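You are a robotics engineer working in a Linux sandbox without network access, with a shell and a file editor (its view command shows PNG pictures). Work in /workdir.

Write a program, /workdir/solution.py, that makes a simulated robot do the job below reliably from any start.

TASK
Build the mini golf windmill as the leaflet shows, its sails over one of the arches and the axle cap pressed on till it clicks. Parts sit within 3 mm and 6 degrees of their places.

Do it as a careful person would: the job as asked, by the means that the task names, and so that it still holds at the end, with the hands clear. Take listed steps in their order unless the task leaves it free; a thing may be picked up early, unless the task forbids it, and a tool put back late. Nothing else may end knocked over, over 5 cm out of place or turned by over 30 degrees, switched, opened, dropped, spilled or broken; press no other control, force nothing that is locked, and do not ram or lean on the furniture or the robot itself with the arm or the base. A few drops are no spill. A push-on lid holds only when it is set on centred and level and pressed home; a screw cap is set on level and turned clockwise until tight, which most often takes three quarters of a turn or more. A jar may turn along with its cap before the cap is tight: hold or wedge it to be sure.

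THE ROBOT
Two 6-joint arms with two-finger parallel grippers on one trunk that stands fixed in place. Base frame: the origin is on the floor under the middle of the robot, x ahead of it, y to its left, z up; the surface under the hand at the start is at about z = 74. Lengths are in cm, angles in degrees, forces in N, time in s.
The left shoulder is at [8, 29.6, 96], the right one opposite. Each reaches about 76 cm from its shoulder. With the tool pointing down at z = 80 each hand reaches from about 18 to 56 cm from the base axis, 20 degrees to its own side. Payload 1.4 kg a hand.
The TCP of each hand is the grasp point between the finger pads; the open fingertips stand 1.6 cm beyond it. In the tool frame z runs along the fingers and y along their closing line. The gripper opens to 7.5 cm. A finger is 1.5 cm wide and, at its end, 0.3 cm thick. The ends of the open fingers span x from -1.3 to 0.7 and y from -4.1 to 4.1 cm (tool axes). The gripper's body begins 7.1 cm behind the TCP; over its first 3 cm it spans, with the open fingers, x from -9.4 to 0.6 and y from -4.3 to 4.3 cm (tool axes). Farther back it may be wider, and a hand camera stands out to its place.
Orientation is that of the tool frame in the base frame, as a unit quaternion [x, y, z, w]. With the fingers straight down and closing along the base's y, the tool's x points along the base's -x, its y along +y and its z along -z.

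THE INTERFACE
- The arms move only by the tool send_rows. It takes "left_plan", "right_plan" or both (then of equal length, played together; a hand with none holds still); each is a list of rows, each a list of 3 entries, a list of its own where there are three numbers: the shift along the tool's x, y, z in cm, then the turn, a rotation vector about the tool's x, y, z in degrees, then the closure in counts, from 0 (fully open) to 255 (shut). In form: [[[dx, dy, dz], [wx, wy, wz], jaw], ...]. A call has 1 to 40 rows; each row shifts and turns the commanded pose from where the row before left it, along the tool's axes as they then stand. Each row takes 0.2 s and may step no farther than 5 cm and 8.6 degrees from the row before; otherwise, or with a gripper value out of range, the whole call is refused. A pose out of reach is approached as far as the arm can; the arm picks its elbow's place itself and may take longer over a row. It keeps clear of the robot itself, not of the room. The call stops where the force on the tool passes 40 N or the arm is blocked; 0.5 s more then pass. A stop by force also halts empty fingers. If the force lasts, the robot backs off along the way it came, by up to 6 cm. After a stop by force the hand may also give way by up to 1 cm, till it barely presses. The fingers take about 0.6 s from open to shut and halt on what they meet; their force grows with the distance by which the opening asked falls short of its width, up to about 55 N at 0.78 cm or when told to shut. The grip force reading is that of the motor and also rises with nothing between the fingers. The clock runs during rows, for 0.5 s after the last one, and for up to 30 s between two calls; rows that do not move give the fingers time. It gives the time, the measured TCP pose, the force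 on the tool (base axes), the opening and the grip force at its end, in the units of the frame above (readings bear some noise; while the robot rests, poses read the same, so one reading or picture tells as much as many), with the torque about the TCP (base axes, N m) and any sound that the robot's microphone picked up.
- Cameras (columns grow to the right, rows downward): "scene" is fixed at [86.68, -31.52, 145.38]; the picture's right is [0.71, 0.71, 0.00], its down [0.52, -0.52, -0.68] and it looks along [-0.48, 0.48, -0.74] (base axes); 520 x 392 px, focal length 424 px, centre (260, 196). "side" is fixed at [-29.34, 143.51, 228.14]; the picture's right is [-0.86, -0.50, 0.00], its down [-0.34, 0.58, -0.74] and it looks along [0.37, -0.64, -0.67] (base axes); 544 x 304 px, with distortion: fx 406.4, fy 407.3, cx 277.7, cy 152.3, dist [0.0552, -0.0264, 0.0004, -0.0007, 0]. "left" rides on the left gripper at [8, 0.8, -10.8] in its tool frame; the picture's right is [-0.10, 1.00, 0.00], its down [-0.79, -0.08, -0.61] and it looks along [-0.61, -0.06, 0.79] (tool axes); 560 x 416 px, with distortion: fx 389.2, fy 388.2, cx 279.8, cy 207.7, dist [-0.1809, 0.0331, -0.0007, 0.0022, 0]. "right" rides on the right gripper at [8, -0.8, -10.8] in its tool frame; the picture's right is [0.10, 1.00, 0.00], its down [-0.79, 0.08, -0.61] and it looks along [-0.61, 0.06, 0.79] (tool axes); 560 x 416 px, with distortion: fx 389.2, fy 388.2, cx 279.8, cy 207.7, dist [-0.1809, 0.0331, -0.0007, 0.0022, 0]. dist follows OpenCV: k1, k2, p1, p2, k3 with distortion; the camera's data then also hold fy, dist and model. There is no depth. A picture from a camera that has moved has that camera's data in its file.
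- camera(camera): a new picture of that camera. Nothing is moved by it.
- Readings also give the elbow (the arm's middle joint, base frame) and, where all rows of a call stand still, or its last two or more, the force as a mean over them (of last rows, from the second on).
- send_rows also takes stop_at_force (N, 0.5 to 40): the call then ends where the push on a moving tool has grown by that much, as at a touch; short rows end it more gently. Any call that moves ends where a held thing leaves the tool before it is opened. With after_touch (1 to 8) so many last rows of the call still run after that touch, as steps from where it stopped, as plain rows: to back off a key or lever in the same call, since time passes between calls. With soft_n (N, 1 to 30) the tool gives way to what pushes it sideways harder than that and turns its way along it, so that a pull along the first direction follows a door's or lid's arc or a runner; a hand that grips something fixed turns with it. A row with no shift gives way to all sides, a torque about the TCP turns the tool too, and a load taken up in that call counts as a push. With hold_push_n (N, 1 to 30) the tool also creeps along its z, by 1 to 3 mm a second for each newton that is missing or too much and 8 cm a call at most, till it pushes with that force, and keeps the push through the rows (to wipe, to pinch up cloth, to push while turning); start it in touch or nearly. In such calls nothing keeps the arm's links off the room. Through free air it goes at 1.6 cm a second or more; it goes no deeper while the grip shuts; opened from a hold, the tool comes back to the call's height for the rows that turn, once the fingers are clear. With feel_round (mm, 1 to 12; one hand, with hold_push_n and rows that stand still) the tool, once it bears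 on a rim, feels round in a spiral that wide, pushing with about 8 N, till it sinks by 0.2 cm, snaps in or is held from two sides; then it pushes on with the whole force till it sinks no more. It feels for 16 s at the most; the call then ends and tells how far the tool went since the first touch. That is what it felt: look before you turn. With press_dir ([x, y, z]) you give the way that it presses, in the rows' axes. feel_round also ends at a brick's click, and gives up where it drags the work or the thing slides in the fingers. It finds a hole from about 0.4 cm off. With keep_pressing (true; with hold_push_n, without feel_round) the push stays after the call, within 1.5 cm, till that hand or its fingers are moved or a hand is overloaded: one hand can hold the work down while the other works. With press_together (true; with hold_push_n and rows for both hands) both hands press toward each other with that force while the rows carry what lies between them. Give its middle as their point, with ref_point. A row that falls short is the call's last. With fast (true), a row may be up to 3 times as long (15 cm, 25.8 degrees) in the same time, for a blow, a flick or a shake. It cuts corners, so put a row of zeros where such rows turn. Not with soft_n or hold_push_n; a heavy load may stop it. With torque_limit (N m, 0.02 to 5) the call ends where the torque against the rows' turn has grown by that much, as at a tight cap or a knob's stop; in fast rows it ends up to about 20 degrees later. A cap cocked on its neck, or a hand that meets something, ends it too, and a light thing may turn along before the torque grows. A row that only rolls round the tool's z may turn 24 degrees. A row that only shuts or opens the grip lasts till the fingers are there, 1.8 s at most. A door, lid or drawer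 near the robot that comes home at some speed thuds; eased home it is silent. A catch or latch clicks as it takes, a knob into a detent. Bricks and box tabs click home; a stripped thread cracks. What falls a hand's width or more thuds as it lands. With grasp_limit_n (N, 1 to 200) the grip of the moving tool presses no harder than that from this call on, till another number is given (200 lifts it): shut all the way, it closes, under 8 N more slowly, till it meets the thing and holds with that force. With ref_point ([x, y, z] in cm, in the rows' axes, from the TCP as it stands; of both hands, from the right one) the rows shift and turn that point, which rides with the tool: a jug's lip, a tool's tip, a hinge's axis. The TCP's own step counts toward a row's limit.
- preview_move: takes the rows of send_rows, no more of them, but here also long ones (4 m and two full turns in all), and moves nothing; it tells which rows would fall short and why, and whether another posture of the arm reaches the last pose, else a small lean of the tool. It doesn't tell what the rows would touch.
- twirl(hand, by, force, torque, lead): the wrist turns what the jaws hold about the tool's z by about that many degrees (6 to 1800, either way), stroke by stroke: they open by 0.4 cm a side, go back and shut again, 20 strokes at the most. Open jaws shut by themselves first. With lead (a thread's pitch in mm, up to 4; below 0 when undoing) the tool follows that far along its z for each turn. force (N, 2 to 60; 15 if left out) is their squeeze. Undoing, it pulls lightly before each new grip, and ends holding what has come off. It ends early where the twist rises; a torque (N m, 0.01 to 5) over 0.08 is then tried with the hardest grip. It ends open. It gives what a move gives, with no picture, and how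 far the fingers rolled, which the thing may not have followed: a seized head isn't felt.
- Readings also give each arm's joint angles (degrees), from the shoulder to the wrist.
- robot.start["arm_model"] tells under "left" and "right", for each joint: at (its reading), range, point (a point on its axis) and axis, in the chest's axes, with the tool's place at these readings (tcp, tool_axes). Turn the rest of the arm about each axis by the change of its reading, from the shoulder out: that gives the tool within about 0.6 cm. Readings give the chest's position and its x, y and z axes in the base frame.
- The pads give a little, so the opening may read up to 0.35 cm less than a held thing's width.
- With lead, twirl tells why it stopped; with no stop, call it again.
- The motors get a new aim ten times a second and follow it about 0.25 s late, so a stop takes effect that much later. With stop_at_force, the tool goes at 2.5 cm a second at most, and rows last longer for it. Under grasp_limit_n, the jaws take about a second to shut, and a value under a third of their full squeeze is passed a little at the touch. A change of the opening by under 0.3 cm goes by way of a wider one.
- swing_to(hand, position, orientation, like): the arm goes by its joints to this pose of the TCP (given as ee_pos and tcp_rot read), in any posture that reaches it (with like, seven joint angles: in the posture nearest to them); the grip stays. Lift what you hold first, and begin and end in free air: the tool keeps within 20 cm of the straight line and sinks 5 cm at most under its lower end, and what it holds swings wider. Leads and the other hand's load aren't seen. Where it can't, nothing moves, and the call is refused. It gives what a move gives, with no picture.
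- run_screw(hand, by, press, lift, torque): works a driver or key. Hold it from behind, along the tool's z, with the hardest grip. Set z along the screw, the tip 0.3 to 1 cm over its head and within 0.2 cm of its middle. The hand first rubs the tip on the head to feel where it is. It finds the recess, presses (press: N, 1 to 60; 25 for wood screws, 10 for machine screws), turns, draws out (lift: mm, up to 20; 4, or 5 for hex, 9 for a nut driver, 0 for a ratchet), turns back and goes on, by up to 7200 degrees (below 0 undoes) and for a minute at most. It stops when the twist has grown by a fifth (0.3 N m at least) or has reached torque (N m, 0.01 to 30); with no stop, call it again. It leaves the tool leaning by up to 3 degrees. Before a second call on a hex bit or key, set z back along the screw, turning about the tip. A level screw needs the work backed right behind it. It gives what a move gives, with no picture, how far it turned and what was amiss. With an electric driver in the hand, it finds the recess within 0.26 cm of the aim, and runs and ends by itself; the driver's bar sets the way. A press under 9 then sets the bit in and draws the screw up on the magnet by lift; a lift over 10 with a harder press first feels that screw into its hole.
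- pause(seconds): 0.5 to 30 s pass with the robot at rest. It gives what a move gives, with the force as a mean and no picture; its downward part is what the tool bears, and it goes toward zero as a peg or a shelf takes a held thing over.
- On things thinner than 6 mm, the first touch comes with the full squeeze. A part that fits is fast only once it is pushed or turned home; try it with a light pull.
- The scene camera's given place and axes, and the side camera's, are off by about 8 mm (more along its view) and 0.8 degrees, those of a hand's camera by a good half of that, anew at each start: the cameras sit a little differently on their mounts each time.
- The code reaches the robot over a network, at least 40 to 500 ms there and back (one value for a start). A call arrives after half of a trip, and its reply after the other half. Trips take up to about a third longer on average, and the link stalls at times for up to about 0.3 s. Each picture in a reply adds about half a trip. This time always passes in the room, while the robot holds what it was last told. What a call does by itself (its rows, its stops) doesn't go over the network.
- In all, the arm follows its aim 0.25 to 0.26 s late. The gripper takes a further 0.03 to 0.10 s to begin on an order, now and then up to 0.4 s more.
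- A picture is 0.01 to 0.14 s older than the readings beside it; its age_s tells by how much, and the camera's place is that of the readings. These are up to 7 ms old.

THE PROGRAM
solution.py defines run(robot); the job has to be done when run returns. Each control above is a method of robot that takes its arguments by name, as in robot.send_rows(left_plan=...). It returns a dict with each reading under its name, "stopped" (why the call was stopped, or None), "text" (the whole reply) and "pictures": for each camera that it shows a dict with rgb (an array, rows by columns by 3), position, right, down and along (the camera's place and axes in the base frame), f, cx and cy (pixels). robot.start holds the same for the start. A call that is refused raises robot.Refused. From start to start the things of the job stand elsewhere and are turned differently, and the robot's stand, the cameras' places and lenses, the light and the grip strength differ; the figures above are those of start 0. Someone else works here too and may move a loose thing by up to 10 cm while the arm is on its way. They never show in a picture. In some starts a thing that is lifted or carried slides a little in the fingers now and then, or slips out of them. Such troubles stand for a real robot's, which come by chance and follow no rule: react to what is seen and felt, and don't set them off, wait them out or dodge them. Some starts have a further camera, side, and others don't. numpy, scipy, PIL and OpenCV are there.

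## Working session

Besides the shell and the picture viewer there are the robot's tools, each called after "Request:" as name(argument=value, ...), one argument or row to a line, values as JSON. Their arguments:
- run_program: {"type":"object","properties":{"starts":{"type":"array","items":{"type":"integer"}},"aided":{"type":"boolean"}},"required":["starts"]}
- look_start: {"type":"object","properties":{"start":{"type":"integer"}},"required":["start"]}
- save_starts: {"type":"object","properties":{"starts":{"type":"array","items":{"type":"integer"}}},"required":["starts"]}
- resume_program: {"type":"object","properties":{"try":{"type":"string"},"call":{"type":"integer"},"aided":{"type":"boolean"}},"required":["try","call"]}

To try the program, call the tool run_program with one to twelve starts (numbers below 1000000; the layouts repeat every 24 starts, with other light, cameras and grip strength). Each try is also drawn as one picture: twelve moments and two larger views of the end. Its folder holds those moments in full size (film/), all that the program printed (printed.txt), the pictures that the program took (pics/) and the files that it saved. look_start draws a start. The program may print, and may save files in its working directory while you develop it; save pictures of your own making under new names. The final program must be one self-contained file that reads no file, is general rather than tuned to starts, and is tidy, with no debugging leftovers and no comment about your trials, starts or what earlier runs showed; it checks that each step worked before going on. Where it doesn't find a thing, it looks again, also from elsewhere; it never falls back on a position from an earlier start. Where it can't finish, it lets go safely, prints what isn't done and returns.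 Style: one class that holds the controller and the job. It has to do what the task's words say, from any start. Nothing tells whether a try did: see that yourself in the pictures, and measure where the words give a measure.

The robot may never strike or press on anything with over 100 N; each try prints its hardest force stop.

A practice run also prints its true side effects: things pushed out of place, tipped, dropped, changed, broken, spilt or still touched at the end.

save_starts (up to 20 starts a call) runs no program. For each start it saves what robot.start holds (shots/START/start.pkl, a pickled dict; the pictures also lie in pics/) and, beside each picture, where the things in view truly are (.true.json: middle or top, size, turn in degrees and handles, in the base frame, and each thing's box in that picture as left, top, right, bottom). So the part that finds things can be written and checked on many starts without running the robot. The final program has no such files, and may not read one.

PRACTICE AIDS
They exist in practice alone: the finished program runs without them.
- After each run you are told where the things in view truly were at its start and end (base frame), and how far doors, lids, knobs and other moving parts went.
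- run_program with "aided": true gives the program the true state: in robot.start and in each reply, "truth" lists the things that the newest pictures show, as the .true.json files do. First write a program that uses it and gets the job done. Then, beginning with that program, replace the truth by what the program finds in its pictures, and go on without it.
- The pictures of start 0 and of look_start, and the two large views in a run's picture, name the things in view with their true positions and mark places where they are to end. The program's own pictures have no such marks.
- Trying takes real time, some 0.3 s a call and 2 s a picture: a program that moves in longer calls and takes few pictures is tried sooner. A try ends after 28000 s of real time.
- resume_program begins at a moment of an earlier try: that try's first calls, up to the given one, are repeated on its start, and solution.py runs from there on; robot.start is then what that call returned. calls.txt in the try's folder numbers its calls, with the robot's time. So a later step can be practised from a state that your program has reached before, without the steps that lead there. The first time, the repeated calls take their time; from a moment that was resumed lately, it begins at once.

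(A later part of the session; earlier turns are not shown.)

```bash
cd /workdir; ls; wc -l src/*; cat build.py; cat ed.py; cat m5.py; cat dbg.py; cat lg.sh
```

```text
_all.py
build.py
cal.pkl
dbg.py
dev.py
ed.py
fing.pkl
kin.py
lg.sh
lib0.py
m1.py
m2.py
m3.py
m4.py
m5.py
m6.py
mont.py
old
pics
plot.py
runs
shots
show.py
solution.py
src
src_old
start0
t1.py
t10.py
t11.py
t12.py
t13.py
t14.py
t15.py
t2.py
t3.py
t4.py
t5.py
t6.py
t7.py
t8.py
t9.py
v
  127 src/a_geom.py
   30 src/b_colour.py
  111 src/c_solid.py
   74 src/d_kit.py
  225 src/e_arm.py
  231 src/f_see.py
  105 src/g_parts.py
  428 src/h_class.py
  397 src/i_job.py
 1728 total
import sys,glob
src=''.join(open(f).read() for f in sorted(glob.glob('/workdir/src/*.py')))
if sys.argv[1]=='final': src=''.join(l for l in src.splitlines(True) if not l.rstrip().endswith('#dbg'))
else:
    src+=open('dbg.py').read()+open(sys.argv[1]).read()
    if len(sys.argv)>2: src+='\nRESUME=%r\n'%('/workdir/'+sys.argv[2])
compile(src,'solution.py','exec');open('solution.py','w').write(src)
import glob
def rep(a,b,n=1):
    hits=[f for f in glob.glob('/workdir/src/*.py') if a in open(f).read()]
    assert len(hits)==1 and (n==0 or open(hits[0]).read().count(a)==n),(a,hits)
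    s=open(hits[0]).read();open(hits[0],'w').write(s.replace(a,b))
def fun(name,new):
    import re
    for f in glob.glob('/workdir/src/*.py'):
        s=open(f).read();m=re.search(r'^( *)(@staticmethod\n *)?def %s\('%name,s,re.M)
        if m:
            ind=m.group(1);e=re.search(r'\n\n+(?=%s[^ \n])'%(' {0,%d}'%len(ind)),s[m.end():]);end=m.end()+e.start()+1 if e else len(s.rstrip('\n'))+1
            if not new: end=m.end()+e.end() if e else len(s)
            open(f,'w').write(s[:m.start()]+new.lstrip('\n')+s[end:]);return
    raise KeyError(name)
def main(b):
    b.build()
    print("DONE", sum(p.done for p in b.parts), "t", b.reply["t"], "cpu %.0f" % (_tm.process_time() - _L.t0))

import pickle as _pk, time as _tm, os as _os, traceback as _tb
np.set_printoptions(precision=2, suppress=True, linewidth=200)
def dg(d): return np.r_[d[:3], np.degrees(d[3:])]
_L = Record(f=None, t0=_tm.process_time(), n=0, rec=[], truth={}, echo=0, views=[], O=None)
def _log(self, *a, lvl=1, view=None):
    s = " ".join(str(x) for x in a)
    if view is not None:
        _L.views.append((view.call, view.name, view.T, view.cov, np.array(view.screens, np.float32), {b.name: b.T for b in self.known()}, self.casts.get(view.name, 0)))
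        s += " #%d" % view.call
    if _L.f: _L.f.write("%d %4d %5.0f %s\n" % (lvl, _L.n, _tm.process_time() - _L.t0, s)); _L.f.flush()
    if lvl <= _L.echo: print(s)
WindmillBuilder.log = _log
_picture = WindmillBuilder.picture
def _pic(self, name):
    v = _picture(self, name); v.call = _L.n; return v
WindmillBuilder.picture = _pic
class _Proxy:
    def __init__(s, r):
        s.r = r; s.start = r.start; s.Refused = r.Refused; _L.rec.append(("start", {}, r.start)); s.note(r.start)
    def note(s, rep):
        for t in rep.get("truth", []):
            _L.truth.setdefault(t["name"], []).append((_L.n, t))
            if t["name"] == "windmill base" and _L.O is None: _L.O = np.array(t["centre"]) - [6.5, 0, 1.5]
    def __getattr__(s, k):
        def f(**kw):
            _L.n += 1
            try: rep = getattr(s.r, k)(**kw)
            except s.Refused as e:
                _L.rec.append((k, kw, str(e))); raise
            _L.rec.append((k, kw, rep)); s.note(rep)
            for line in rep.get("text", "").split("\n"):
                if k == "send_rows" and not line.startswith(("t:", "left_", "right_", "chest", "left joints", "right joints")): _log(None, "SOUND", line[:300], lvl=0)
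            return rep
        return f
def _save(self, tag):
    st = {k: v for k, v in vars(self).items() if k not in ("robot", "views", "reply", "parts", "bodies", "board", "base", "fixed", "stand")}
    fx = {k: Record(T=v.T, cov=v.cov) for k, v in self.fixed.items()}
    _pk.dump((st, fx, {p.name: (p.T, p.cov, getattr(p, 'done', 0)) for p in self.bodies.values()}, _L.O), open("state_%s.pkl" % tag.replace(" ", "_"), "wb"))
    self.log("STATE", tag, "call", _L.n, "t", self.reply["t"])
def _restore(self, path):
    st, fx, ps, _L.O = _pk.load(open(path, "rb"))
    vars(self).update(st); self.fixed = fx
    self.bodies = {body.name: body for body in make_kit()}
    self.stand, self.board, self.base, *self.parts = self.bodies.values()
    for p in self.bodies.values(): p.T, p.cov, p.done = ps[p.name]
    for a in self.arms.values():
        if a.held: a.held = self.bodies[a.held.name]
WindmillBuilder.save = _save
def _tru(self, part):
    nm = {"base": "windmill base", "plain wall": "plain mill wall", "arched wall": "arched mill wall", "deck": "mill deck", "tube": "tower tube", "head": "mill head", "spacer": "cork spacer", "sails": "sail cross", "cap": "yellow axle cap"}[part.kind]
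    L = [t for n, t in _L.truth.get(nm, []) if n == _L.truth[nm][-1][0]]
    if not L or part.T is None or _L.O is None: return ""
    P = part.shape.points; c = apply(part.T, (P.min(0) + P.max(0)) / 2)
    t = min(L, key=lambda t: norm(t["centre"] - _L.O - c))
    return "est-true %s true %s tilt %s yaw %s" % (c - (t["centre"] - _L.O), t["centre"] - _L.O, t["tilt"], t["yaw"])
WindmillBuilder.tru = _tru
def run(robot):
    _L.f = open("log.txt", "w"); _L.n = 0; _L.rec = []; _L.views = []; _L.truth = {}; _L.O = None; _L.t0 = _tm.process_time()
    try:
        if RESUME:
            b = WindmillBuilder.__new__(WindmillBuilder); b.robot = _Proxy(robot); b.reply = robot.start; _restore(b, RESUME)
        else: b = WindmillBuilder(_Proxy(robot))
        main(b)
    except Exception:
        s = _tb.format_exc(); print(s[-1200:]); _L.f.write(s)
    finally:
        _pk.dump((_L.rec, _L.views), open("rec.pkl", "wb")); _L.f.close()
RESUME = None
#!/bin/bash
# lg.sh RUN from to pattern
awk -v a=$2 -v b=$3 '$2>=a && $2<=b' $(ls -d /workdir/runs/$1 | tail -1)/log.txt | grep -E "${4:-.}" | sed -E 's/^. +([0-9]+) +[0-9]+ +/\1 /; s/ +/ /g; s/\[ /[/g; s/ \]/]/g; s/(^|[^0-9])0\.([0-9])/\1.\2/g' | cut -c1-${5:-190}
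```

```bash
cd /workdir; cat src/g_parts.py; cat src/a_geom.py
```

```text
# ---------------------------------------------------------------- the leaflet's steps

SQUEEZE = {"plain wall": 30, "arched wall": 30, "deck": 30, "tube": 8, "head": 12, "spacer": 12,
           "sails": 15, "cap": 20}  # N
AT_REST = spread(0.05, 0.4)  # how well the pose of an undisturbed thing is known
HAND_OVER = 2.5  # the cost of passing a part from hand to hand


def spins(count):
    return pose(R=turn(Z, np.arange(count) * 360 / count))


def pinches(point, closing, width, tilts, cost=0.0, floor=None, down=-Z):
    """Grasps of a point along the closing line, the fingers tilted about that line: the tool's
    pose in the part's frame, the width and a cost. With `floor`, the fingertips reach that level."""
    grasps = []
    for z, y in itertools.product(turn(closing, np.array(tilts)) @ down, (closing, -closing)):
        R = axes_of(np.cross(y, z), y, z)
        T = pose(point - R @ PAD, R)
        if floor is not None:
            T = shifted(T, down * (floor * down[2] - (apply(T, FINGER_TIP) @ down).max()))
        grasps.append((T, width, cost))
    return grasps


def backstops(side):
    """Poses of the shut fingers behind the head's back edge on this side, level with the axle."""
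    tools = []
    for angle in (0, 10, 20):
        normal = turn(Z, side * angle) @ X
        point = np.array([2.5, side * 2.48, AXLE_Z]) + 0.45 * normal
        tools += pinches(point, normal, 0, np.arange(-100, 101, 10), 0.01 * abs(angle - 5))
    return [(T @ pose(0.8 * Z), width, cost) for T, width, cost in tools if T[1, 2] * side < -0.75]


def make_body(name, kind, T=None, **fields):
    return Record(name=name, kind=kind, shape=SHAPES[kind], T=T, cov=AT_REST, share=0.0, expected=0.0,
                  riders=[], **{"on": None, "done": False, **fields})


def make_part(name, kind, grasps, twins, rests, on, seat, gates, tip, push, rack=None):
    """A part that goes, along its own -z, to `seat` in the frame of the body `on`.

    `twins` are the turns that leave it the same, `rests` the ways it can lie loose, `gates` the
    distances from the seat at which it has to find an opening, `tip` the level of its leading end,
    `push` the force that seats it, and `rack` its place in the board's racks, if it has one.
    """
    fitting = [(T, width, cost + 0.6 * min(1, 1 + T[2, 2])) for T, width, cost in grasps
               if distance(apply(T, hand_cloud(width + 0.5)[0]), SHAPES[kind].hulls).min() > 0.05]
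    poses, widths, costs = map(np.array, zip(*fitting))
    return make_body(name, kind, None if rack is None else pose(rack), grasps=poses, widths=widths,
                     costs=costs, twins=twins, round=len(twins) > 2, rests=rests, on=on, seat=seat,
                     gates=gates, tip=Z * tip, push=push, origin=None,
                     shortfalls=[0, 1.2, 2.3] if kind == "arched wall" else [0])


def make_kit():
    """The robot's stand, the board, the base, and the parts in the leaflet's order."""
    all_round, steep = np.arange(-180, 180, 10), np.arange(-60, 61, 10)
    flips = pose(R=turn(X, np.array([0, 180])))
    either_end = (flips[:, None] @ spins(24)).reshape(-1, 4, 4)
    on_side, upside_down = turn(X, 90), turn(X, 180)
    plain = [grasp for x, z, cost in [(0, 6.2, 0), (1.8, 6.2, 0.1), (4, 6.4, 0.4), (3.6, 2.5, 0.3)]
             for grasp in pinches([x, 0, z], Y, 0.6, all_round, cost)]
    arched = [grasp for y, z, cost in [(0, 6.4, 0), (2.2, 6.9, 0.2), (4.9, 6.7, 0.7)]
              for grasp in pinches([0, y, z], X, 0.6, np.arange(-110, 111, 5), cost)]
    arched += pinches([0, 4.5, 3], X, 0.6, all_round, 0.3)
    deck = [grasp for R in turn(Z, np.arange(0, 180, 15))
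            for grasp in pinches([0, 0, 2], R @ Y, 3.78, steep, floor=0.85)]
    tube = [grasp for z in (1, 2.6) for grasp in pinches([0, 0, z], Y, 4.5, np.arange(0, 101, 10))]
    head = pinches([0, 0, 1.9], Y, 4.96, all_round)
    spacer = pinches([0, 0, 0], Y, 2.4, np.arange(0, 61, 10), floor=-0.5)
    sails = pinches([0, 0, 1], Y, 2.8, np.arange(0, 41, 10), floor=0.8)
    cap = pinches([0, 0, 1], Y, 2.8, np.arange(0, 41, 10), floor=0.22)

    def on_axle(x):
        return pose([AXLE_ROOT - x, 0, AXLE_Z], turn(Y, -90))

    return [
        make_body("stand", "stand"),
        make_body("board", "board", pose()),
        make_body("base", "base", pose(BASE_ON_BOARD), rests=[EYE], round=False, done=True),
        make_part("first plain wall", "plain wall", plain, spins(2), [on_side], "base",
                  pose(-Y * WALL_Y), [1.1], -1.1, 6, rack=(8, 17, 2.2)),
        make_part("second plain wall", "plain wall", plain, spins(2), [on_side], "base",
                  pose(Y * WALL_Y), [1.1], -1.1, 6, rack=(8, 23, 2.2)),
        make_part("first arched wall", "arched wall", arched, spins(2), [turn(Y, 90)], "base",
                  pose(X * ARCH_X), [7.5, 3.75], 0, 6, rack=(-4.5, 20, 1)),
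        make_part("second arched wall", "arched wall", arched, spins(2), [turn(Y, 90)], "base",
                  pose(-X * ARCH_X), [7.5, 3.75], 0, 6, rack=(-10.5, 20, 1)),
        make_part("deck", "deck", deck, spins(2), [EYE], "base",
                  pose(Z * WALL_HEIGHT), [1.2], 0, 6),
        make_part("tube", "tube", tube, either_end, [EYE, on_side], "deck",
                  pose(Z * 5.1), [2.2], -4.5, 6),
        make_part("head", "head", head, spins(1), [on_side, on_side.T], "tube",
                  pose(Z * 4.5), [2.0], -2.0, 6, rack=(-7.5, 1.5, 3.1)),
        make_part("spacer", "spacer", spacer, either_end, [EYE, on_side], "head",
                  on_axle(0.8), [4.6], -0.8, 0),
        make_part("sails", "sails", sails, spins(24), [EYE, upside_down], "head",
                  on_axle(1.6), [3.0], 0, 0),
        make_part("cap", "cap", cap, spins(24), [EYE, on_side], "head",
                  on_axle(3.6), [1.0], 0, 0),
    ]


"""Builds the mini golf windmill with two arms, guided by edge models fitted to the pictures.

Lengths are in cm, joint angles in radians and poses are 4 x 4 matrices. "World" is the frame of the
work board: its origin lies on the table under the board's middle, x points away from the robot.
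"""
import functools
import itertools
from types import SimpleNamespace as Record

import cv2
import numpy as np
from scipy import ndimage
from scipy.linalg import block_diag
from scipy.sparse.csgraph import dijkstra
from scipy.spatial.transform import Rotation

# ---------------------------------------------------------------- geometry

EYE = np.eye(3)
X, Y, Z = EYE
DEGREE = np.pi / 180
norm, inv = np.linalg.norm, np.linalg.inv


def unit(v):
    return v / (norm(v, axis=-1, keepdims=True) + 1e-12)


def rot(w):
    """Rotation matrices of rotation vectors."""
    return Rotation.from_rotvec(w.reshape(-1, 3)).as_matrix().reshape(w.shape + (3,))


def rotvec(T):
    return Rotation.from_matrix(T[..., :3, :3]).as_rotvec()


def turn(axis, degrees):
    return rot(np.multiply.outer(np.radians(degrees), axis))


def axes_of(x, y, z):
    """The rotation whose axes come nearest to these."""
    u, _, v = np.linalg.svd(np.array([x, y, z], float).T)
    return u @ v


def pose(p=(0, 0, 0), R=EYE):
    T = np.zeros(np.broadcast_shapes(np.shape(p)[:-1], R.shape[:-2]) + (4, 4))
    T[..., :3, :3], T[..., :3, 3], T[..., 3, 3] = R, p, 1
    return T


def apply(T, points):
    """The points moved by one pose, or by each of many."""
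    moved = np.asarray(points, float) @ T[..., :3, :3].swapaxes(-1, -2)
    return moved + (T[:3, 3] if T.ndim == 2 else T[..., None, :3, 3])


def nudge(T, d):
    """T shifted by d[:3] and turned about its own origin by d[3:], both in the outer axes."""
    return pose(T[:3, 3] + d[..., :3], rot(d[..., 3:]) @ T[:3, :3])


def gap(A, B):
    """The nudge that takes B to A."""
    return np.concatenate([A[..., :3, 3] - B[:3, 3], rotvec(A[..., :3, :3] @ B[:3, :3].T)], -1)


def shifted(T, v):
    return pose(T[..., :3, 3] + v, T[..., :3, :3])


def spread(cm, degrees, R=EYE):
    """Covariance of a nudge with these standard deviations along and about the axes of R."""
    axes = block_diag(R[:3, :3], R[:3, :3]) * np.r_[np.ones(3) * cm, np.ones(3) * np.radians(degrees)]
    return axes @ axes.T


def limited(v, length):
    return v * min(1, length / (norm(v) + 1e-12))


def across(v, direction):
    return v - (v @ direction) * direction


FACETS = unit(np.array(sorted(itertools.product((-1.0, 0.0, 1.0), repeat=3), key=norm)[1:]))


def hull(points, margin=0.0):
    """A convex hull with 26 facets, as rows of normal and offset. The first six make a box."""
    return np.c_[FACETS, -(np.asarray(points) @ FACETS.T).max(0) - margin]


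def box(xs, ys, zs):
    return hull(list(itertools.product(xs, ys, zs)))


def capsule(a, b, radius):
    T = pose(a, np.linalg.svd([b - a])[2].T)
    return hull(apply(inv(T), [a, b]), radius) @ inv(T)


def distance(points, hulls):
    """How far the points are from the nearest hull, up to 8 cm."""
    flat = np.c_[points.reshape(-1, 3), np.ones(points.size // 3)].T.copy()
    least = np.full(flat.shape[1], 8.0)
    for planes in hulls:
        near = np.flatnonzero((planes[:6] @ flat).max(0) < least)
        least[near] = np.minimum(least[near], (planes @ flat[:, near]).max(0))
    return least.reshape(points.shape[:-1])


def screened(points, eye, hulls):
    """Whether one of the hulls lies between each point and the eye."""
    hidden = np.zeros(len(points), bool)
    for planes in hulls:
        a = planes[:, :3] @ points.T + planes[:, 3:]
        b = planes[:, :3] @ eye[:, None] + planes[:, 3:]
        if b.max() > 0:
            t = a / (a - b - 1e-9)
            hidden |= (np.where(a > b, t, 0).max(0, initial=0)
                       < np.where(a > b, 1, t).min(0, initial=1))
    return hidden
```

```bash
cd /workdir; cat src/h_class.py
```

```text
# ---------------------------------------------------------------- the job

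Trouble = RuntimeError


class WindmillBuilder:
    """Controls both arms and carries out the leaflet's steps."""

    def __init__(self, robot):
        self.robot = robot
        self.rng = np.random.default_rng(0)
        self.arms = {name: make_arm(robot.start, name) for name in ("left", "right")}
        self.fixed = {name: None for name in robot.start["pictures"] if name not in self.arms}
        self.casts, self.sounds, self.stand_margin = {}, "", 0.0
        self.bodies = {body.name: body for body in make_kit()}
        self.stand, self.board, self.base, *self.parts = self.bodies.values()
        self.read(robot.start)

    # ------------------------------------------------------------ moving

    def other(self, arm):
        return self.arms["left" if arm.name == "right" else "right"]

    def read(self, reply):
        self.reply = reply
        self.sounds += reply.get("heard") or ""
        for arm in self.arms.values():
            R = Rotation.from_quat(reply[arm.name + "_tcp_rot"]).as_matrix()
            set_motors(arm, solve(arm, inv(arm.chest) @ pose(reply[arm.name + "_ee_pos"], R)))
            arm.width, arm.force = reply[arm.name + "_width"], np.array(reply[arm.name + "_wrist_force"])

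    @staticmethod
    def rows(arm, commands):
        """Rows of tool steps for these commands, rounded as the robot rounds them, and their sum."""
        aim, rows = arm.aim, []
        for T in frames(arm, commands)[:, 6]:
            step = inv(aim) @ T
            shift, spin = step[:3, 3].round(2), np.degrees(rotvec(step)).round(2)
            rows.append([shift.tolist(), spin.tolist(), arm.jaw])
            aim = aim @ pose(shift, rot(np.radians(spin)))
        return rows, aim

    def send(self, *plans, **options):
        """Sends each arm, in pairs of arm and commands, through its commands for the motors."""
        for start in range(0, len(plans[1]), 40):
            for arm, commands in zip(plans[::2], plans[1::2]):
                low, high = arm.limits + [[DEGREE], [-DEGREE]]
                chunk = np.clip(commands[start:start + 40], np.maximum(low, [-9, -9, 18 * DEGREE, -9, -9, -9]), high)
                options[arm.name + "_plan"], aim = self.rows(arm, chunk)
                arm.in_step, arm.aim, arm.command = False, aim, chunk[-1]
            self.read(self.robot.send_rows(**options))
            self.log("send", arm.name, len(chunk), "lag", (arm.command - arm.motors) / DEGREE, "F", arm.force, "w", arm.width, self.reply["stopped"], lvl=2)  #dbg
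            if self.reply["stopped"]:
                raise Trouble(f"a move was stopped: {self.reply['stopped']}")
            for arm in plans[::2]:
                arm.in_step = True

    def follow(self, arm, commands):
        """Sends commands that nothing should resist, and checks that the arm has got there."""
        self.send(arm, commands)
        miss = gap(arm.aim, frames(arm, arm.motors)[6])
        if norm(miss[:3]) > 1.5 or norm(miss[3:]) > 4 * DEGREE:
            self.get_in_step(arm)
            raise Trouble(f"the {arm.name} arm fell short")

    def get_in_step(self, arm):
        """Gives the arm a command in absolute terms, from which later rows are counted."""
        arm.command, arm.aim = arm.motors, frames(arm, arm.motors)[6]
        T = arm.chest @ arm.aim
        self.read(self.robot.swing_to(hand=arm.name, position=T[:3, 3].tolist(),
                                      orientation=Rotation.from_matrix(T[:3, :3]).as_quat().tolist()))
        arm.in_step = True

    def glide(self, arm, goal, speed=4.0):
        """Moves the tool along a straight line, at so many cm a second."""
        d = gap(goal, arm.tool)
        count = int(max(norm(d[:3]) / (0.2 * speed), norm(d[3:]) / (3 * DEGREE))) + 1
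        path = joints_for(arm, nudge(arm.tool, np.linspace(0, d, count + 1)[1:]))
        if not np.isfinite(path).all():
            raise Trouble("the straight way is out of reach")
        lag = np.clip(arm.command - arm.motors, -DEGREE, DEGREE)
        self.follow(arm, np.array([motors_for(arm, q) for q in path]) + lag)

    def creep(self, arm, goal, point, way, step=0.3, within=np.inf, steer=0.6):
        """Moves a point of the tool to its goal in short steps along `way`, and steers it onto its
        line with the three large joints, which stick least. It ends `within` so much of that line.
        False if the way was barred."""
        goal, arm.way_out = goal @ pose(point), -way
        for _ in range(40):
            miss = gap(goal, arm.tool @ pose(point))
            ahead, aside = miss[:3] @ way, across(miss[:3], way)
            J = jacobian(arm, arm.q, apply(arm.tool, point))
            lag = J @ (arm.command - arm.motors)
            self.log("  creep", dg(miss), "lag", dg(lag), arm.force, lvl=2)  #dbg
            if lag[:3] @ way > 1.1 or (lag[:3] @ way > 0.4 and -arm.force @ way > 7):
                return False
            if ahead < 0.07 and norm(aside) < within:
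                break
            within += 0.005 * (ahead < 0.07)
            stride = np.clip(ahead if within > 1 else 0.6 * ahead, 0, max(step, 0.25 * ahead))
            spin = limited(lag[3:] + 0.4 * miss[3:], 1.5 * DEGREE) - lag[3:]
            spin *= ahead > 0.5 and norm(miss[3:]) > 0.4 * DEGREE
            sideways = across(lag[:3], way)
            sideways = limited(sideways + limited(steer * aside, 0.15 + 0.1 * ahead), 0.6) - sideways
            change = np.linalg.solve(J, np.r_[way * stride, spin])
            change[:3] += np.linalg.solve(J[:3, :3], sideways)
            self.send(arm, np.linspace(arm.command, arm.command + change, 2 + int(stride / 0.5))[1:])
        return True

    def grip(self, arm, width, **options):
        arm.jaw = int(np.clip(255 * (1 - width / OPENING), 0, 255))
        self.send(arm, np.array([arm.command] * 2), **options)

    def open(self, arm, width=OPENING):
        """Sets the empty fingers to this width, where they have room for it."""
        self.back_off(arm)
        if abs(arm.width - min(width, OPENING)) > 0.15:
            self.grip(arm, width)

    # ------------------------------------------------------------ planning moves

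    def obstacles(self, *without):
        """The table, the leaflet's easel and every thing whose place is known."""
        hulls = [box((-99, 99), (-99, 99), (-50, 0)),
                 box((0, 30), (-25, 25), (-20, 32)) @ inv(pose(17 * X, turn(Y, 28.8))),
                 hulls_of(self.stand)[0] - [0, 0, 0, self.stand_margin]]
        held = [arm.held for arm in self.arms.values()]
        return hulls + [h for body in self.known() if body not in held + list(without)
                        for h in hulls_of(body)]

    @staticmethod
    def clutter():
        """The table beyond the board's ends, where other things may lie."""
        heap = np.array([[x, y, z] for x in (-15, 35) for y, z in ((29, 0), (29, 2), (35, 8), (70, 8))])
        return [hull(heap), hull(heap * [1, -1, 1])]

    def load(self, arm):
        points = apply(arm.grip, arm.held.shape.points) if arm.held else np.zeros((0, 3))
        return points[::len(points) // 120 + 1]

    def route(self, arm, goal):
        """Postures between which the arm can go to the goal in straight lines of its joints."""
        other = self.other(arm)
        hulls = self.obstacles() + self.clutter() + arm_hulls(other, other.q, other.width)

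        def room(q):
            return clearance(arm, q, arm.width, hulls, self.load(arm))[0]

        nodes = ends = np.array([arm.q, goal])
        room_at_ends = room(ends)

        @functools.cache
        def clear(i, k):
            line = np.linspace(nodes[i], nodes[k], int(norm(nodes[k] - nodes[i]) / (2 * DEGREE)) + 3)
            need = (room_at_ends - 0.1 + 5 * norm(line[:, None] - ends, axis=2)).min(1).clip(None, 1.8)
            return all((room(line[some]) > need[some]).all() for some in (slice(1, None, 5), slice(None)))

        if clear(0, 1):
            return [goal]
        middles = tool_at(arm, arm.q + self.rng.uniform(-0.3, 1.3, (300, 1)).clip(0, 1) * (goal - arm.q))
        sizes = self.rng.uniform(0.3, 1.1, (300, 1))
        vias = joints_for(arm, shifted(middles, sizes * self.rng.normal([-3, 0, 9], [7, 8, 6], (300, 3))))
        vias = vias + sizes ** 3 * self.rng.normal(0, [0, 0, 0, 0.3, 0.3, 0.3], vias.shape)
        vias = vias[strain(arm, vias) < 0.7 + strain(arm, ends).clip(None, 1).max()]
        nodes = np.vstack([ends, vias[room(vias) > 2.2][:100]])
        lengths = (norm((nodes[:, None] - nodes) * [2, 2, 2, 1, 1, 0.5], axis=2) + 0.3)
        for _ in range(400):
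            before, path = dijkstra(lengths, indices=0, return_predecessors=True)[1], [1]
            while path[0] > 0:
                path.insert(0, before[path[0]])
            if path[0] < 0:
                break
            blocked = next((edge for edge in zip(path, path[1:]) if not clear(*sorted(edge))), None)
            if not blocked:
                return list(nodes[path[1:]])
            lengths[blocked] = lengths[blocked[::-1]] = np.inf
        if other.held or self.is_withdrawn(other) or np.array_equal(goal, arm.home):
            raise Trouble(f"the {arm.name} arm has no free way")
        self.withdraw(other)
        return self.route(arm, goal)

    def travel(self, arm, goal):
        """Goes to a posture through free air."""
        self.back_off(arm)
        stops, path = [arm.q] + self.route(arm, goal), []
        for a, b in zip(stops, stops[1:]):
            poses = tool_at(arm, np.linspace(a, b, 11))
            steps = inv(poses[:-1]) @ poses[1:]
            count = 3 + int(10 * max(norm(steps[:, :3, 3], axis=1).max() / 3.2,
                                     norm(rotvec(steps), axis=1).max() / (6 * DEGREE)))
            pace = np.minimum(3, 1 + np.minimum(np.arange(count), np.arange(count)[::-1])).cumsum()
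            path += list(a + np.outer(pace / pace[-1], b - a))
        commands = np.array([motors_for(arm, q) for q in path])
        sketch = self.rows(arm, commands[::-(len(path) // 40 + 1)][::-1])[0]
        preview = self.robot.preview_move(**{arm.name + "_plan": sketch})
        self.log("travel", arm.name, len(stops) - 1, len(path), goal / DEGREE, tool_at(arm, goal)[:3, 3])  #dbg
        if "every row is in reach" not in preview["text"]:
            self.log(preview["text"][:400], lvl=0)  #dbg
            self.stand_margin += 0.3 * ("robot's body" in preview["text"])
            raise Trouble(f"the {arm.name} arm can't go the planned way")
        self.follow(arm, commands)

    def viewpoint(self, arm, target, prefer, distances=(26, 33), avoid=()):
        """A posture from which the hand's camera sees the target. `prefer` gives a cost for each
        direction from the target to the camera."""
        grid = np.meshgrid(np.arange(0, 360, 20), [10, 22, 35, 50, 65, 80], np.arange(-120, 121, 30), distances)
        azimuth, elevation, roll, away = (g.ravel() + self.rng.uniform(-2, 2, g.size) for g in grid)
        sight = turn(Z, azimuth) @ turn(Y, 90 + elevation) @ turn(Z, roll)
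        R, back = sight @ turn(Y, 28), -sight[:, :, 2]
        q = joints_for(arm, pose(target + back * away[:, None] - R @ arm.mount[:3, 3], R))
        cost = strain(arm, q) + prefer(back) + 0.015 * away + 0.08 * np.nan_to_num(norm(q - arm.q, axis=1))
        best = np.argsort(cost)[:min(600, np.isfinite(cost).sum())]
        if len(best):
            other = self.other(arm)
            hulls = self.obstacles() + arm_hulls(other, other.q, other.width) + list(avoid)
            room = clearance(arm, q[best], arm.width, hulls + self.clutter(), self.load(arm))[0]
            for i in best[room > 3]:
                if not screened(target + back[[i]] * 7, target + back[i] * away[i], hulls)[0]:
                    return q[i]
        raise Trouble(f"the {arm.name} hand has no place to look from")

    # ------------------------------------------------------------ looking

    def known(self):
        return [body for body in self.bodies.values() if body.T is not None]

    def holder(self, part):
        return next((arm for arm in self.arms.values() if arm.held is part), None)

    def riders(self, body):
        """The fitted parts that move along with the body."""
        return [rider for part in self.parts if part.done and part.on == body.name
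                for rider in [part] + self.riders(part)]

    def picture(self, name):
        view = make_view(name, self.robot.camera(camera=name)["pictures"][name], self.casts.get(name, 0))
        arm = self.arms.get(name)
        if arm:
            view.T, terms = arm.tool @ arm.mount, camera_terms(arm)
            view.cov = terms @ arm.cov @ terms.T + spread(0.025, 0.09)
        elif self.fixed[name]:
            view.T, view.cov = self.fixed[name].T, self.fixed[name].cov + spread(0.03, 0.02)
        view.screens = [h @ view.T for arm in self.arms.values()
                        for h in arm_hulls(arm, arm.q, arm.width, loaded=False)]
        return view

    def balance(self, view):
        """Takes the camera's colour cast from the board and the green of the base."""
        casts = []
        for colour, top, half in (("board", pose(Z * BOARD_TOP), [14, 26, 0]),
                                  ("green", self.base.T, [6, 9, 0])):
            points = apply(top, 0.01 * Z + self.rng.uniform(-1, 1, (300, 3)) * half)
            points = points[sees(view, points, self.known())]
            if len(points) > 40:
                tones = np.median(sample(view.tones, project(view, points)), 0)
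                casts.append(tones - COLOURS[colour][:3])
        if len(casts) == 2:
            self.casts[view.name] = np.mean(casts, 0)
            view.tones -= self.casts[view.name]

    def calibrate(self, arm, view):
        """Finds how the camera sits on its mount from the outline of the open fingers."""
        own = Record(**{**vars(view), "T": arm.mount, "cov": arm.cov[30:, 30:] + spread(0.04, 0.1),
                        "screens": []})
        before = own.cov
        fingers = Record(name="fingers", shape=finger_shape(arm.side, arm.width), T=pose(),
                         cov=spread(0.002, 0.01))
        fit([own], [fingers], seek=[own])
        self.log("mount", arm.name, round(own.share, 2), dg(gap(own.T, arm.told_mount)))  #dbg
        if own.share > 0.85:
            learn(arm, np.eye(36)[30:], before, gap(own.T, arm.mount), own.cov)
        return own.share > 0.85

    def look(self, *names, seek=()):
        """Takes pictures and fits the cameras, the mill and the held part to them. The things in
        `seek` are fitted too, and may be as far off as their covariances say."""
        self.read(self.robot.pause(seconds=0.5))
        views, bodies, trusted = [self.picture(name) for name in names], self.known(), []
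        self.board.cov = spread(0.002, 0.005)
        moving = [body for body in bodies if body.done or body in seek or self.holder(body)]
        for body in moving:
            body.riders = self.riders(body)
            body.cov = body.cov + spread(0.03, [0.3, 0.3, 0 if body.kind == "tube" else 0.3], body.T)
        priors = [(thing.T, thing.cov) for thing in views + bodies]
        fit(views, bodies, seek=views + list(seek))
        for body, (T, _) in zip(bodies, priors[len(views):]):
            if body is not self.stand and (body not in moving or body.share < 0.5 and body.expected > 5):
                body.T, body.cov = T, AT_REST
        for view, (T, cov) in zip(views, priors):
            self.log("look", view.name, "%.2f of %d" % (view.share, view.expected), dg(gap(view.T, T)), view=view)  #dbg
            if view.share < 0.55 or view.expected < 20:
                view.T, view.cov = T, cov
                continue
            trusted.append(view)
            if view.name not in self.casts:
                self.balance(view)
            if view.name in self.fixed:
                self.fixed[view.name] = view
                continue
            arm = self.arms[view.name]
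            held, arm.held = arm.held, None
            learn(arm, camera_terms(arm), cov, gap(view.T, T), view.cov)
            arm.held = held
        for arm in self.arms.values():
            if arm.held:
                arm.grip = inv(arm.tool) @ arm.held.T
        self.log("   ", " ".join("%s %.2f/%d" % (b.name[:2] + b.kind[:4], b.share, b.expected) for b in bodies if b.expected > 3))  #dbg
        return trusted

    def look_at(self, arm, target, direction=Z, distances=(33, 40)):
        self.open(arm)
        self.travel(arm, self.viewpoint(arm, target, lambda back: 3 * (1 - back @ unit(direction)), distances))
        return self.look(arm.name)

    def ground(self, xy):
        """The height of the table, the board or the block on it under each place."""
        height = np.zeros(len(xy))
        for body in (self.board, self.base):
            local = apply(inv(body.T), np.c_[xy, height])[:, :2]
            for solid in body.shape.solids:
                inside = ((local > solid.outline.min(0)) & (local < solid.outline.max(0))).all(1)
                height[inside] = body.T[2, 3] + solid.high
        return height

    def detect(self, part, views, middle=(0, 0), half=(24, 38)):
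        """Searches the views for a loose part in each way that it can lie. True if it is found."""
        part.T = None
        others, points = self.known(), part.shape.points
        centre = (points.min(0) + points.max(0)) / 2
        size = norm(points - centre, axis=1).max()
        margin = np.clip(0.12 * size, 0.22, 0.55)
        xy = np.stack(np.meshgrid(*(m + np.arange(-h, h, 1.5 * margin) for m, h in zip(middle, half))), -1)
        xy = xy.reshape(-1, 2)
        for rest in part.rests:
            height = -((points - centre) @ rest[2]).min()
            spots = np.c_[xy, self.ground(xy) + height]
            free = distance(spots, self.obstacles()) > 0.5 * min(height, 1)
            seen = [free & sees(view, spots + 0.5 * height * Z, others) for view in views]
            upright = abs(rest[2, 2]) > 0.9
            period = {"sails": 90, "deck": 180}.get(part.kind, 1) if upright else 360 / (1 + part.round)
            guesses = []
            for R in turn(Z, np.arange(0, period, np.degrees(2 * margin / size))) @ rest:
                total, weight = np.zeros(len(xy)), np.full(len(xy), 0.15)
                for view, here in zip(views, seen):
                    sharpness = np.minimum(1, view.focal[0] / norm(spots[here] - view.T[:3, 3], axis=1) / 10)
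                    total[here] += sharpness * resemblance(view, part.shape, R, spots[here] - R @ centre, margin)
                    weight[here] += sharpness
                scores = total / weight
                guesses += [(scores[i], pose(spots[i] - R @ centre, R)) for i in np.argsort(-scores)[:60]]
            guesses.sort(key=lambda guess: -guess[0])
            tried = []
            for score, T in guesses:
                if len(tried) < 5 and all(norm(apply(T, centre) - apply(t.T, centre)) > 1.5 for t in tried):
                    trial = make_body("trial", part.kind, T, score=score)
                    for _ in range(2):
                        trial.cov = spread([margin, margin, 0.25], [7, 7, 7])
                        fit([Record(**vars(view)) for view in views], [trial], others, seek=[trial])
                    tried.append(trial)
                    if trial.share > 0.9 and trial.expected > 30:
                        break
            self.log("detect", part.name, *["| %s %.2f %.2f/%d" % (t.T[:3, 3].round(1), t.score, t.share, t.expected) for t in tried])  #dbg
            best = max(tried, key=lambda trial: trial.share * (trial.expected > 15) + trial.score)
            if best.share > 0.8 and best.expected > 15 and best.score > 0.2:
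                part.T, part.cov = best.T, best.cov
                return True
        return False

    def find_board(self):
        """Lays the world frame on the board as a fixed camera sees it."""
        xy = np.array(list(itertools.product(np.arange(24, 62, 1.3), np.arange(-26, 26, 1.3))))
        spots, turns = np.c_[xy, np.full(len(xy), TABLE)], turn(Z, np.arange(-16, 17, 4))
        views, trials = [self.picture(name) for name in self.fixed], []
        for view in views:
            scores = np.array([resemblance(view, SHAPES["board with base"], R, spots, 1.0) for R in turns])
            best = np.unravel_index(scores.argmax(), scores.shape)
            trial = make_body("board", "board with base", pose(spots[best[1]], turns[best[0]]))
            for _ in range(2):
                trial.cov = spread(1.2, [0.8, 0.8, 2.5])
                racked = [make_body(p.name, p.kind, trial.T @ p.T) for p in self.parts if p.T is not None]
                fit([Record(**{**vars(view), "cov": spread(0.01, 0.01)})], [trial], racked, seek=[trial])
            self.log("board", view.name, trial.T[:3, 3], rotvec(trial.T) / DEGREE, "%.2f %.2f/%d" % (scores.max(), trial.share, trial.expected))  #dbg
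            trials.append(trial)
        best = max(trials, key=lambda trial: (trial.share - 0.5) * trial.expected)
        if best.share < 0.6 or best.expected < 40:
            return False
        world = inv(pose([*best.T[:2, 3], TABLE], rot(Z * rotvec(best.T))))
        for view in views:
            view.T, view.cov = world @ view.T, spread(1.3, 0.8)
            self.fixed[view.name] = view
        self.stand.T, self.stand.cov = world, spread([1.5, 1.5, 0.1], [0.05, 0.05, 0.8])
        for arm in self.arms.values():
            arm.base = world @ arm.base
            set_motors(arm, arm.motors)
        return True

    def scan(self, lean=0.0):
        """Views of the whole work place from all cameras, the hands leaning by chance so much."""
        for arm in self.arms.values():
            self.withdraw(arm)
        views = self.look(*self.fixed, seek=[self.stand])
        for arm in self.arms.values():
            for target, direction in (([2, 10, 0], [-0.3, 0.1, 1]), ([-11, 4, 0], [0.1, 0.3, 1]),
                                      ([-8, 25, 0], [0, -0.1, 1]), ([9, 24, 0], [-0.6, 0.2, 1])):
                mirror = np.array([1, arm.side, 1])
                seen = self.look_at(arm, target * mirror, direction * mirror + self.rng.normal(0, [lean, lean, 0]))
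                if seen and arm.calibrations < 3:
                    arm.calibrations += self.calibrate(arm, seen[0])
                views += seen
            self.withdraw(arm)
        return views

    def survey(self):
        """Finds the board, calibrates both hands on it and finds the loose parts."""
        if not self.find_board():
            raise Trouble("the work board was not found")
        views = self.scan()
        for name in ("sails", "deck", "tube", "cap", "spacer"):
            self.detect(self.bodies[name], views)

    @staticmethod
    def is_withdrawn(arm):
        return norm(arm.q - arm.home) < 8 * DEGREE

    def withdraw(self, arm):
        """Takes the hand up and to its own side."""
        if not self.is_withdrawn(arm):
            self.travel(arm, arm.home)
```

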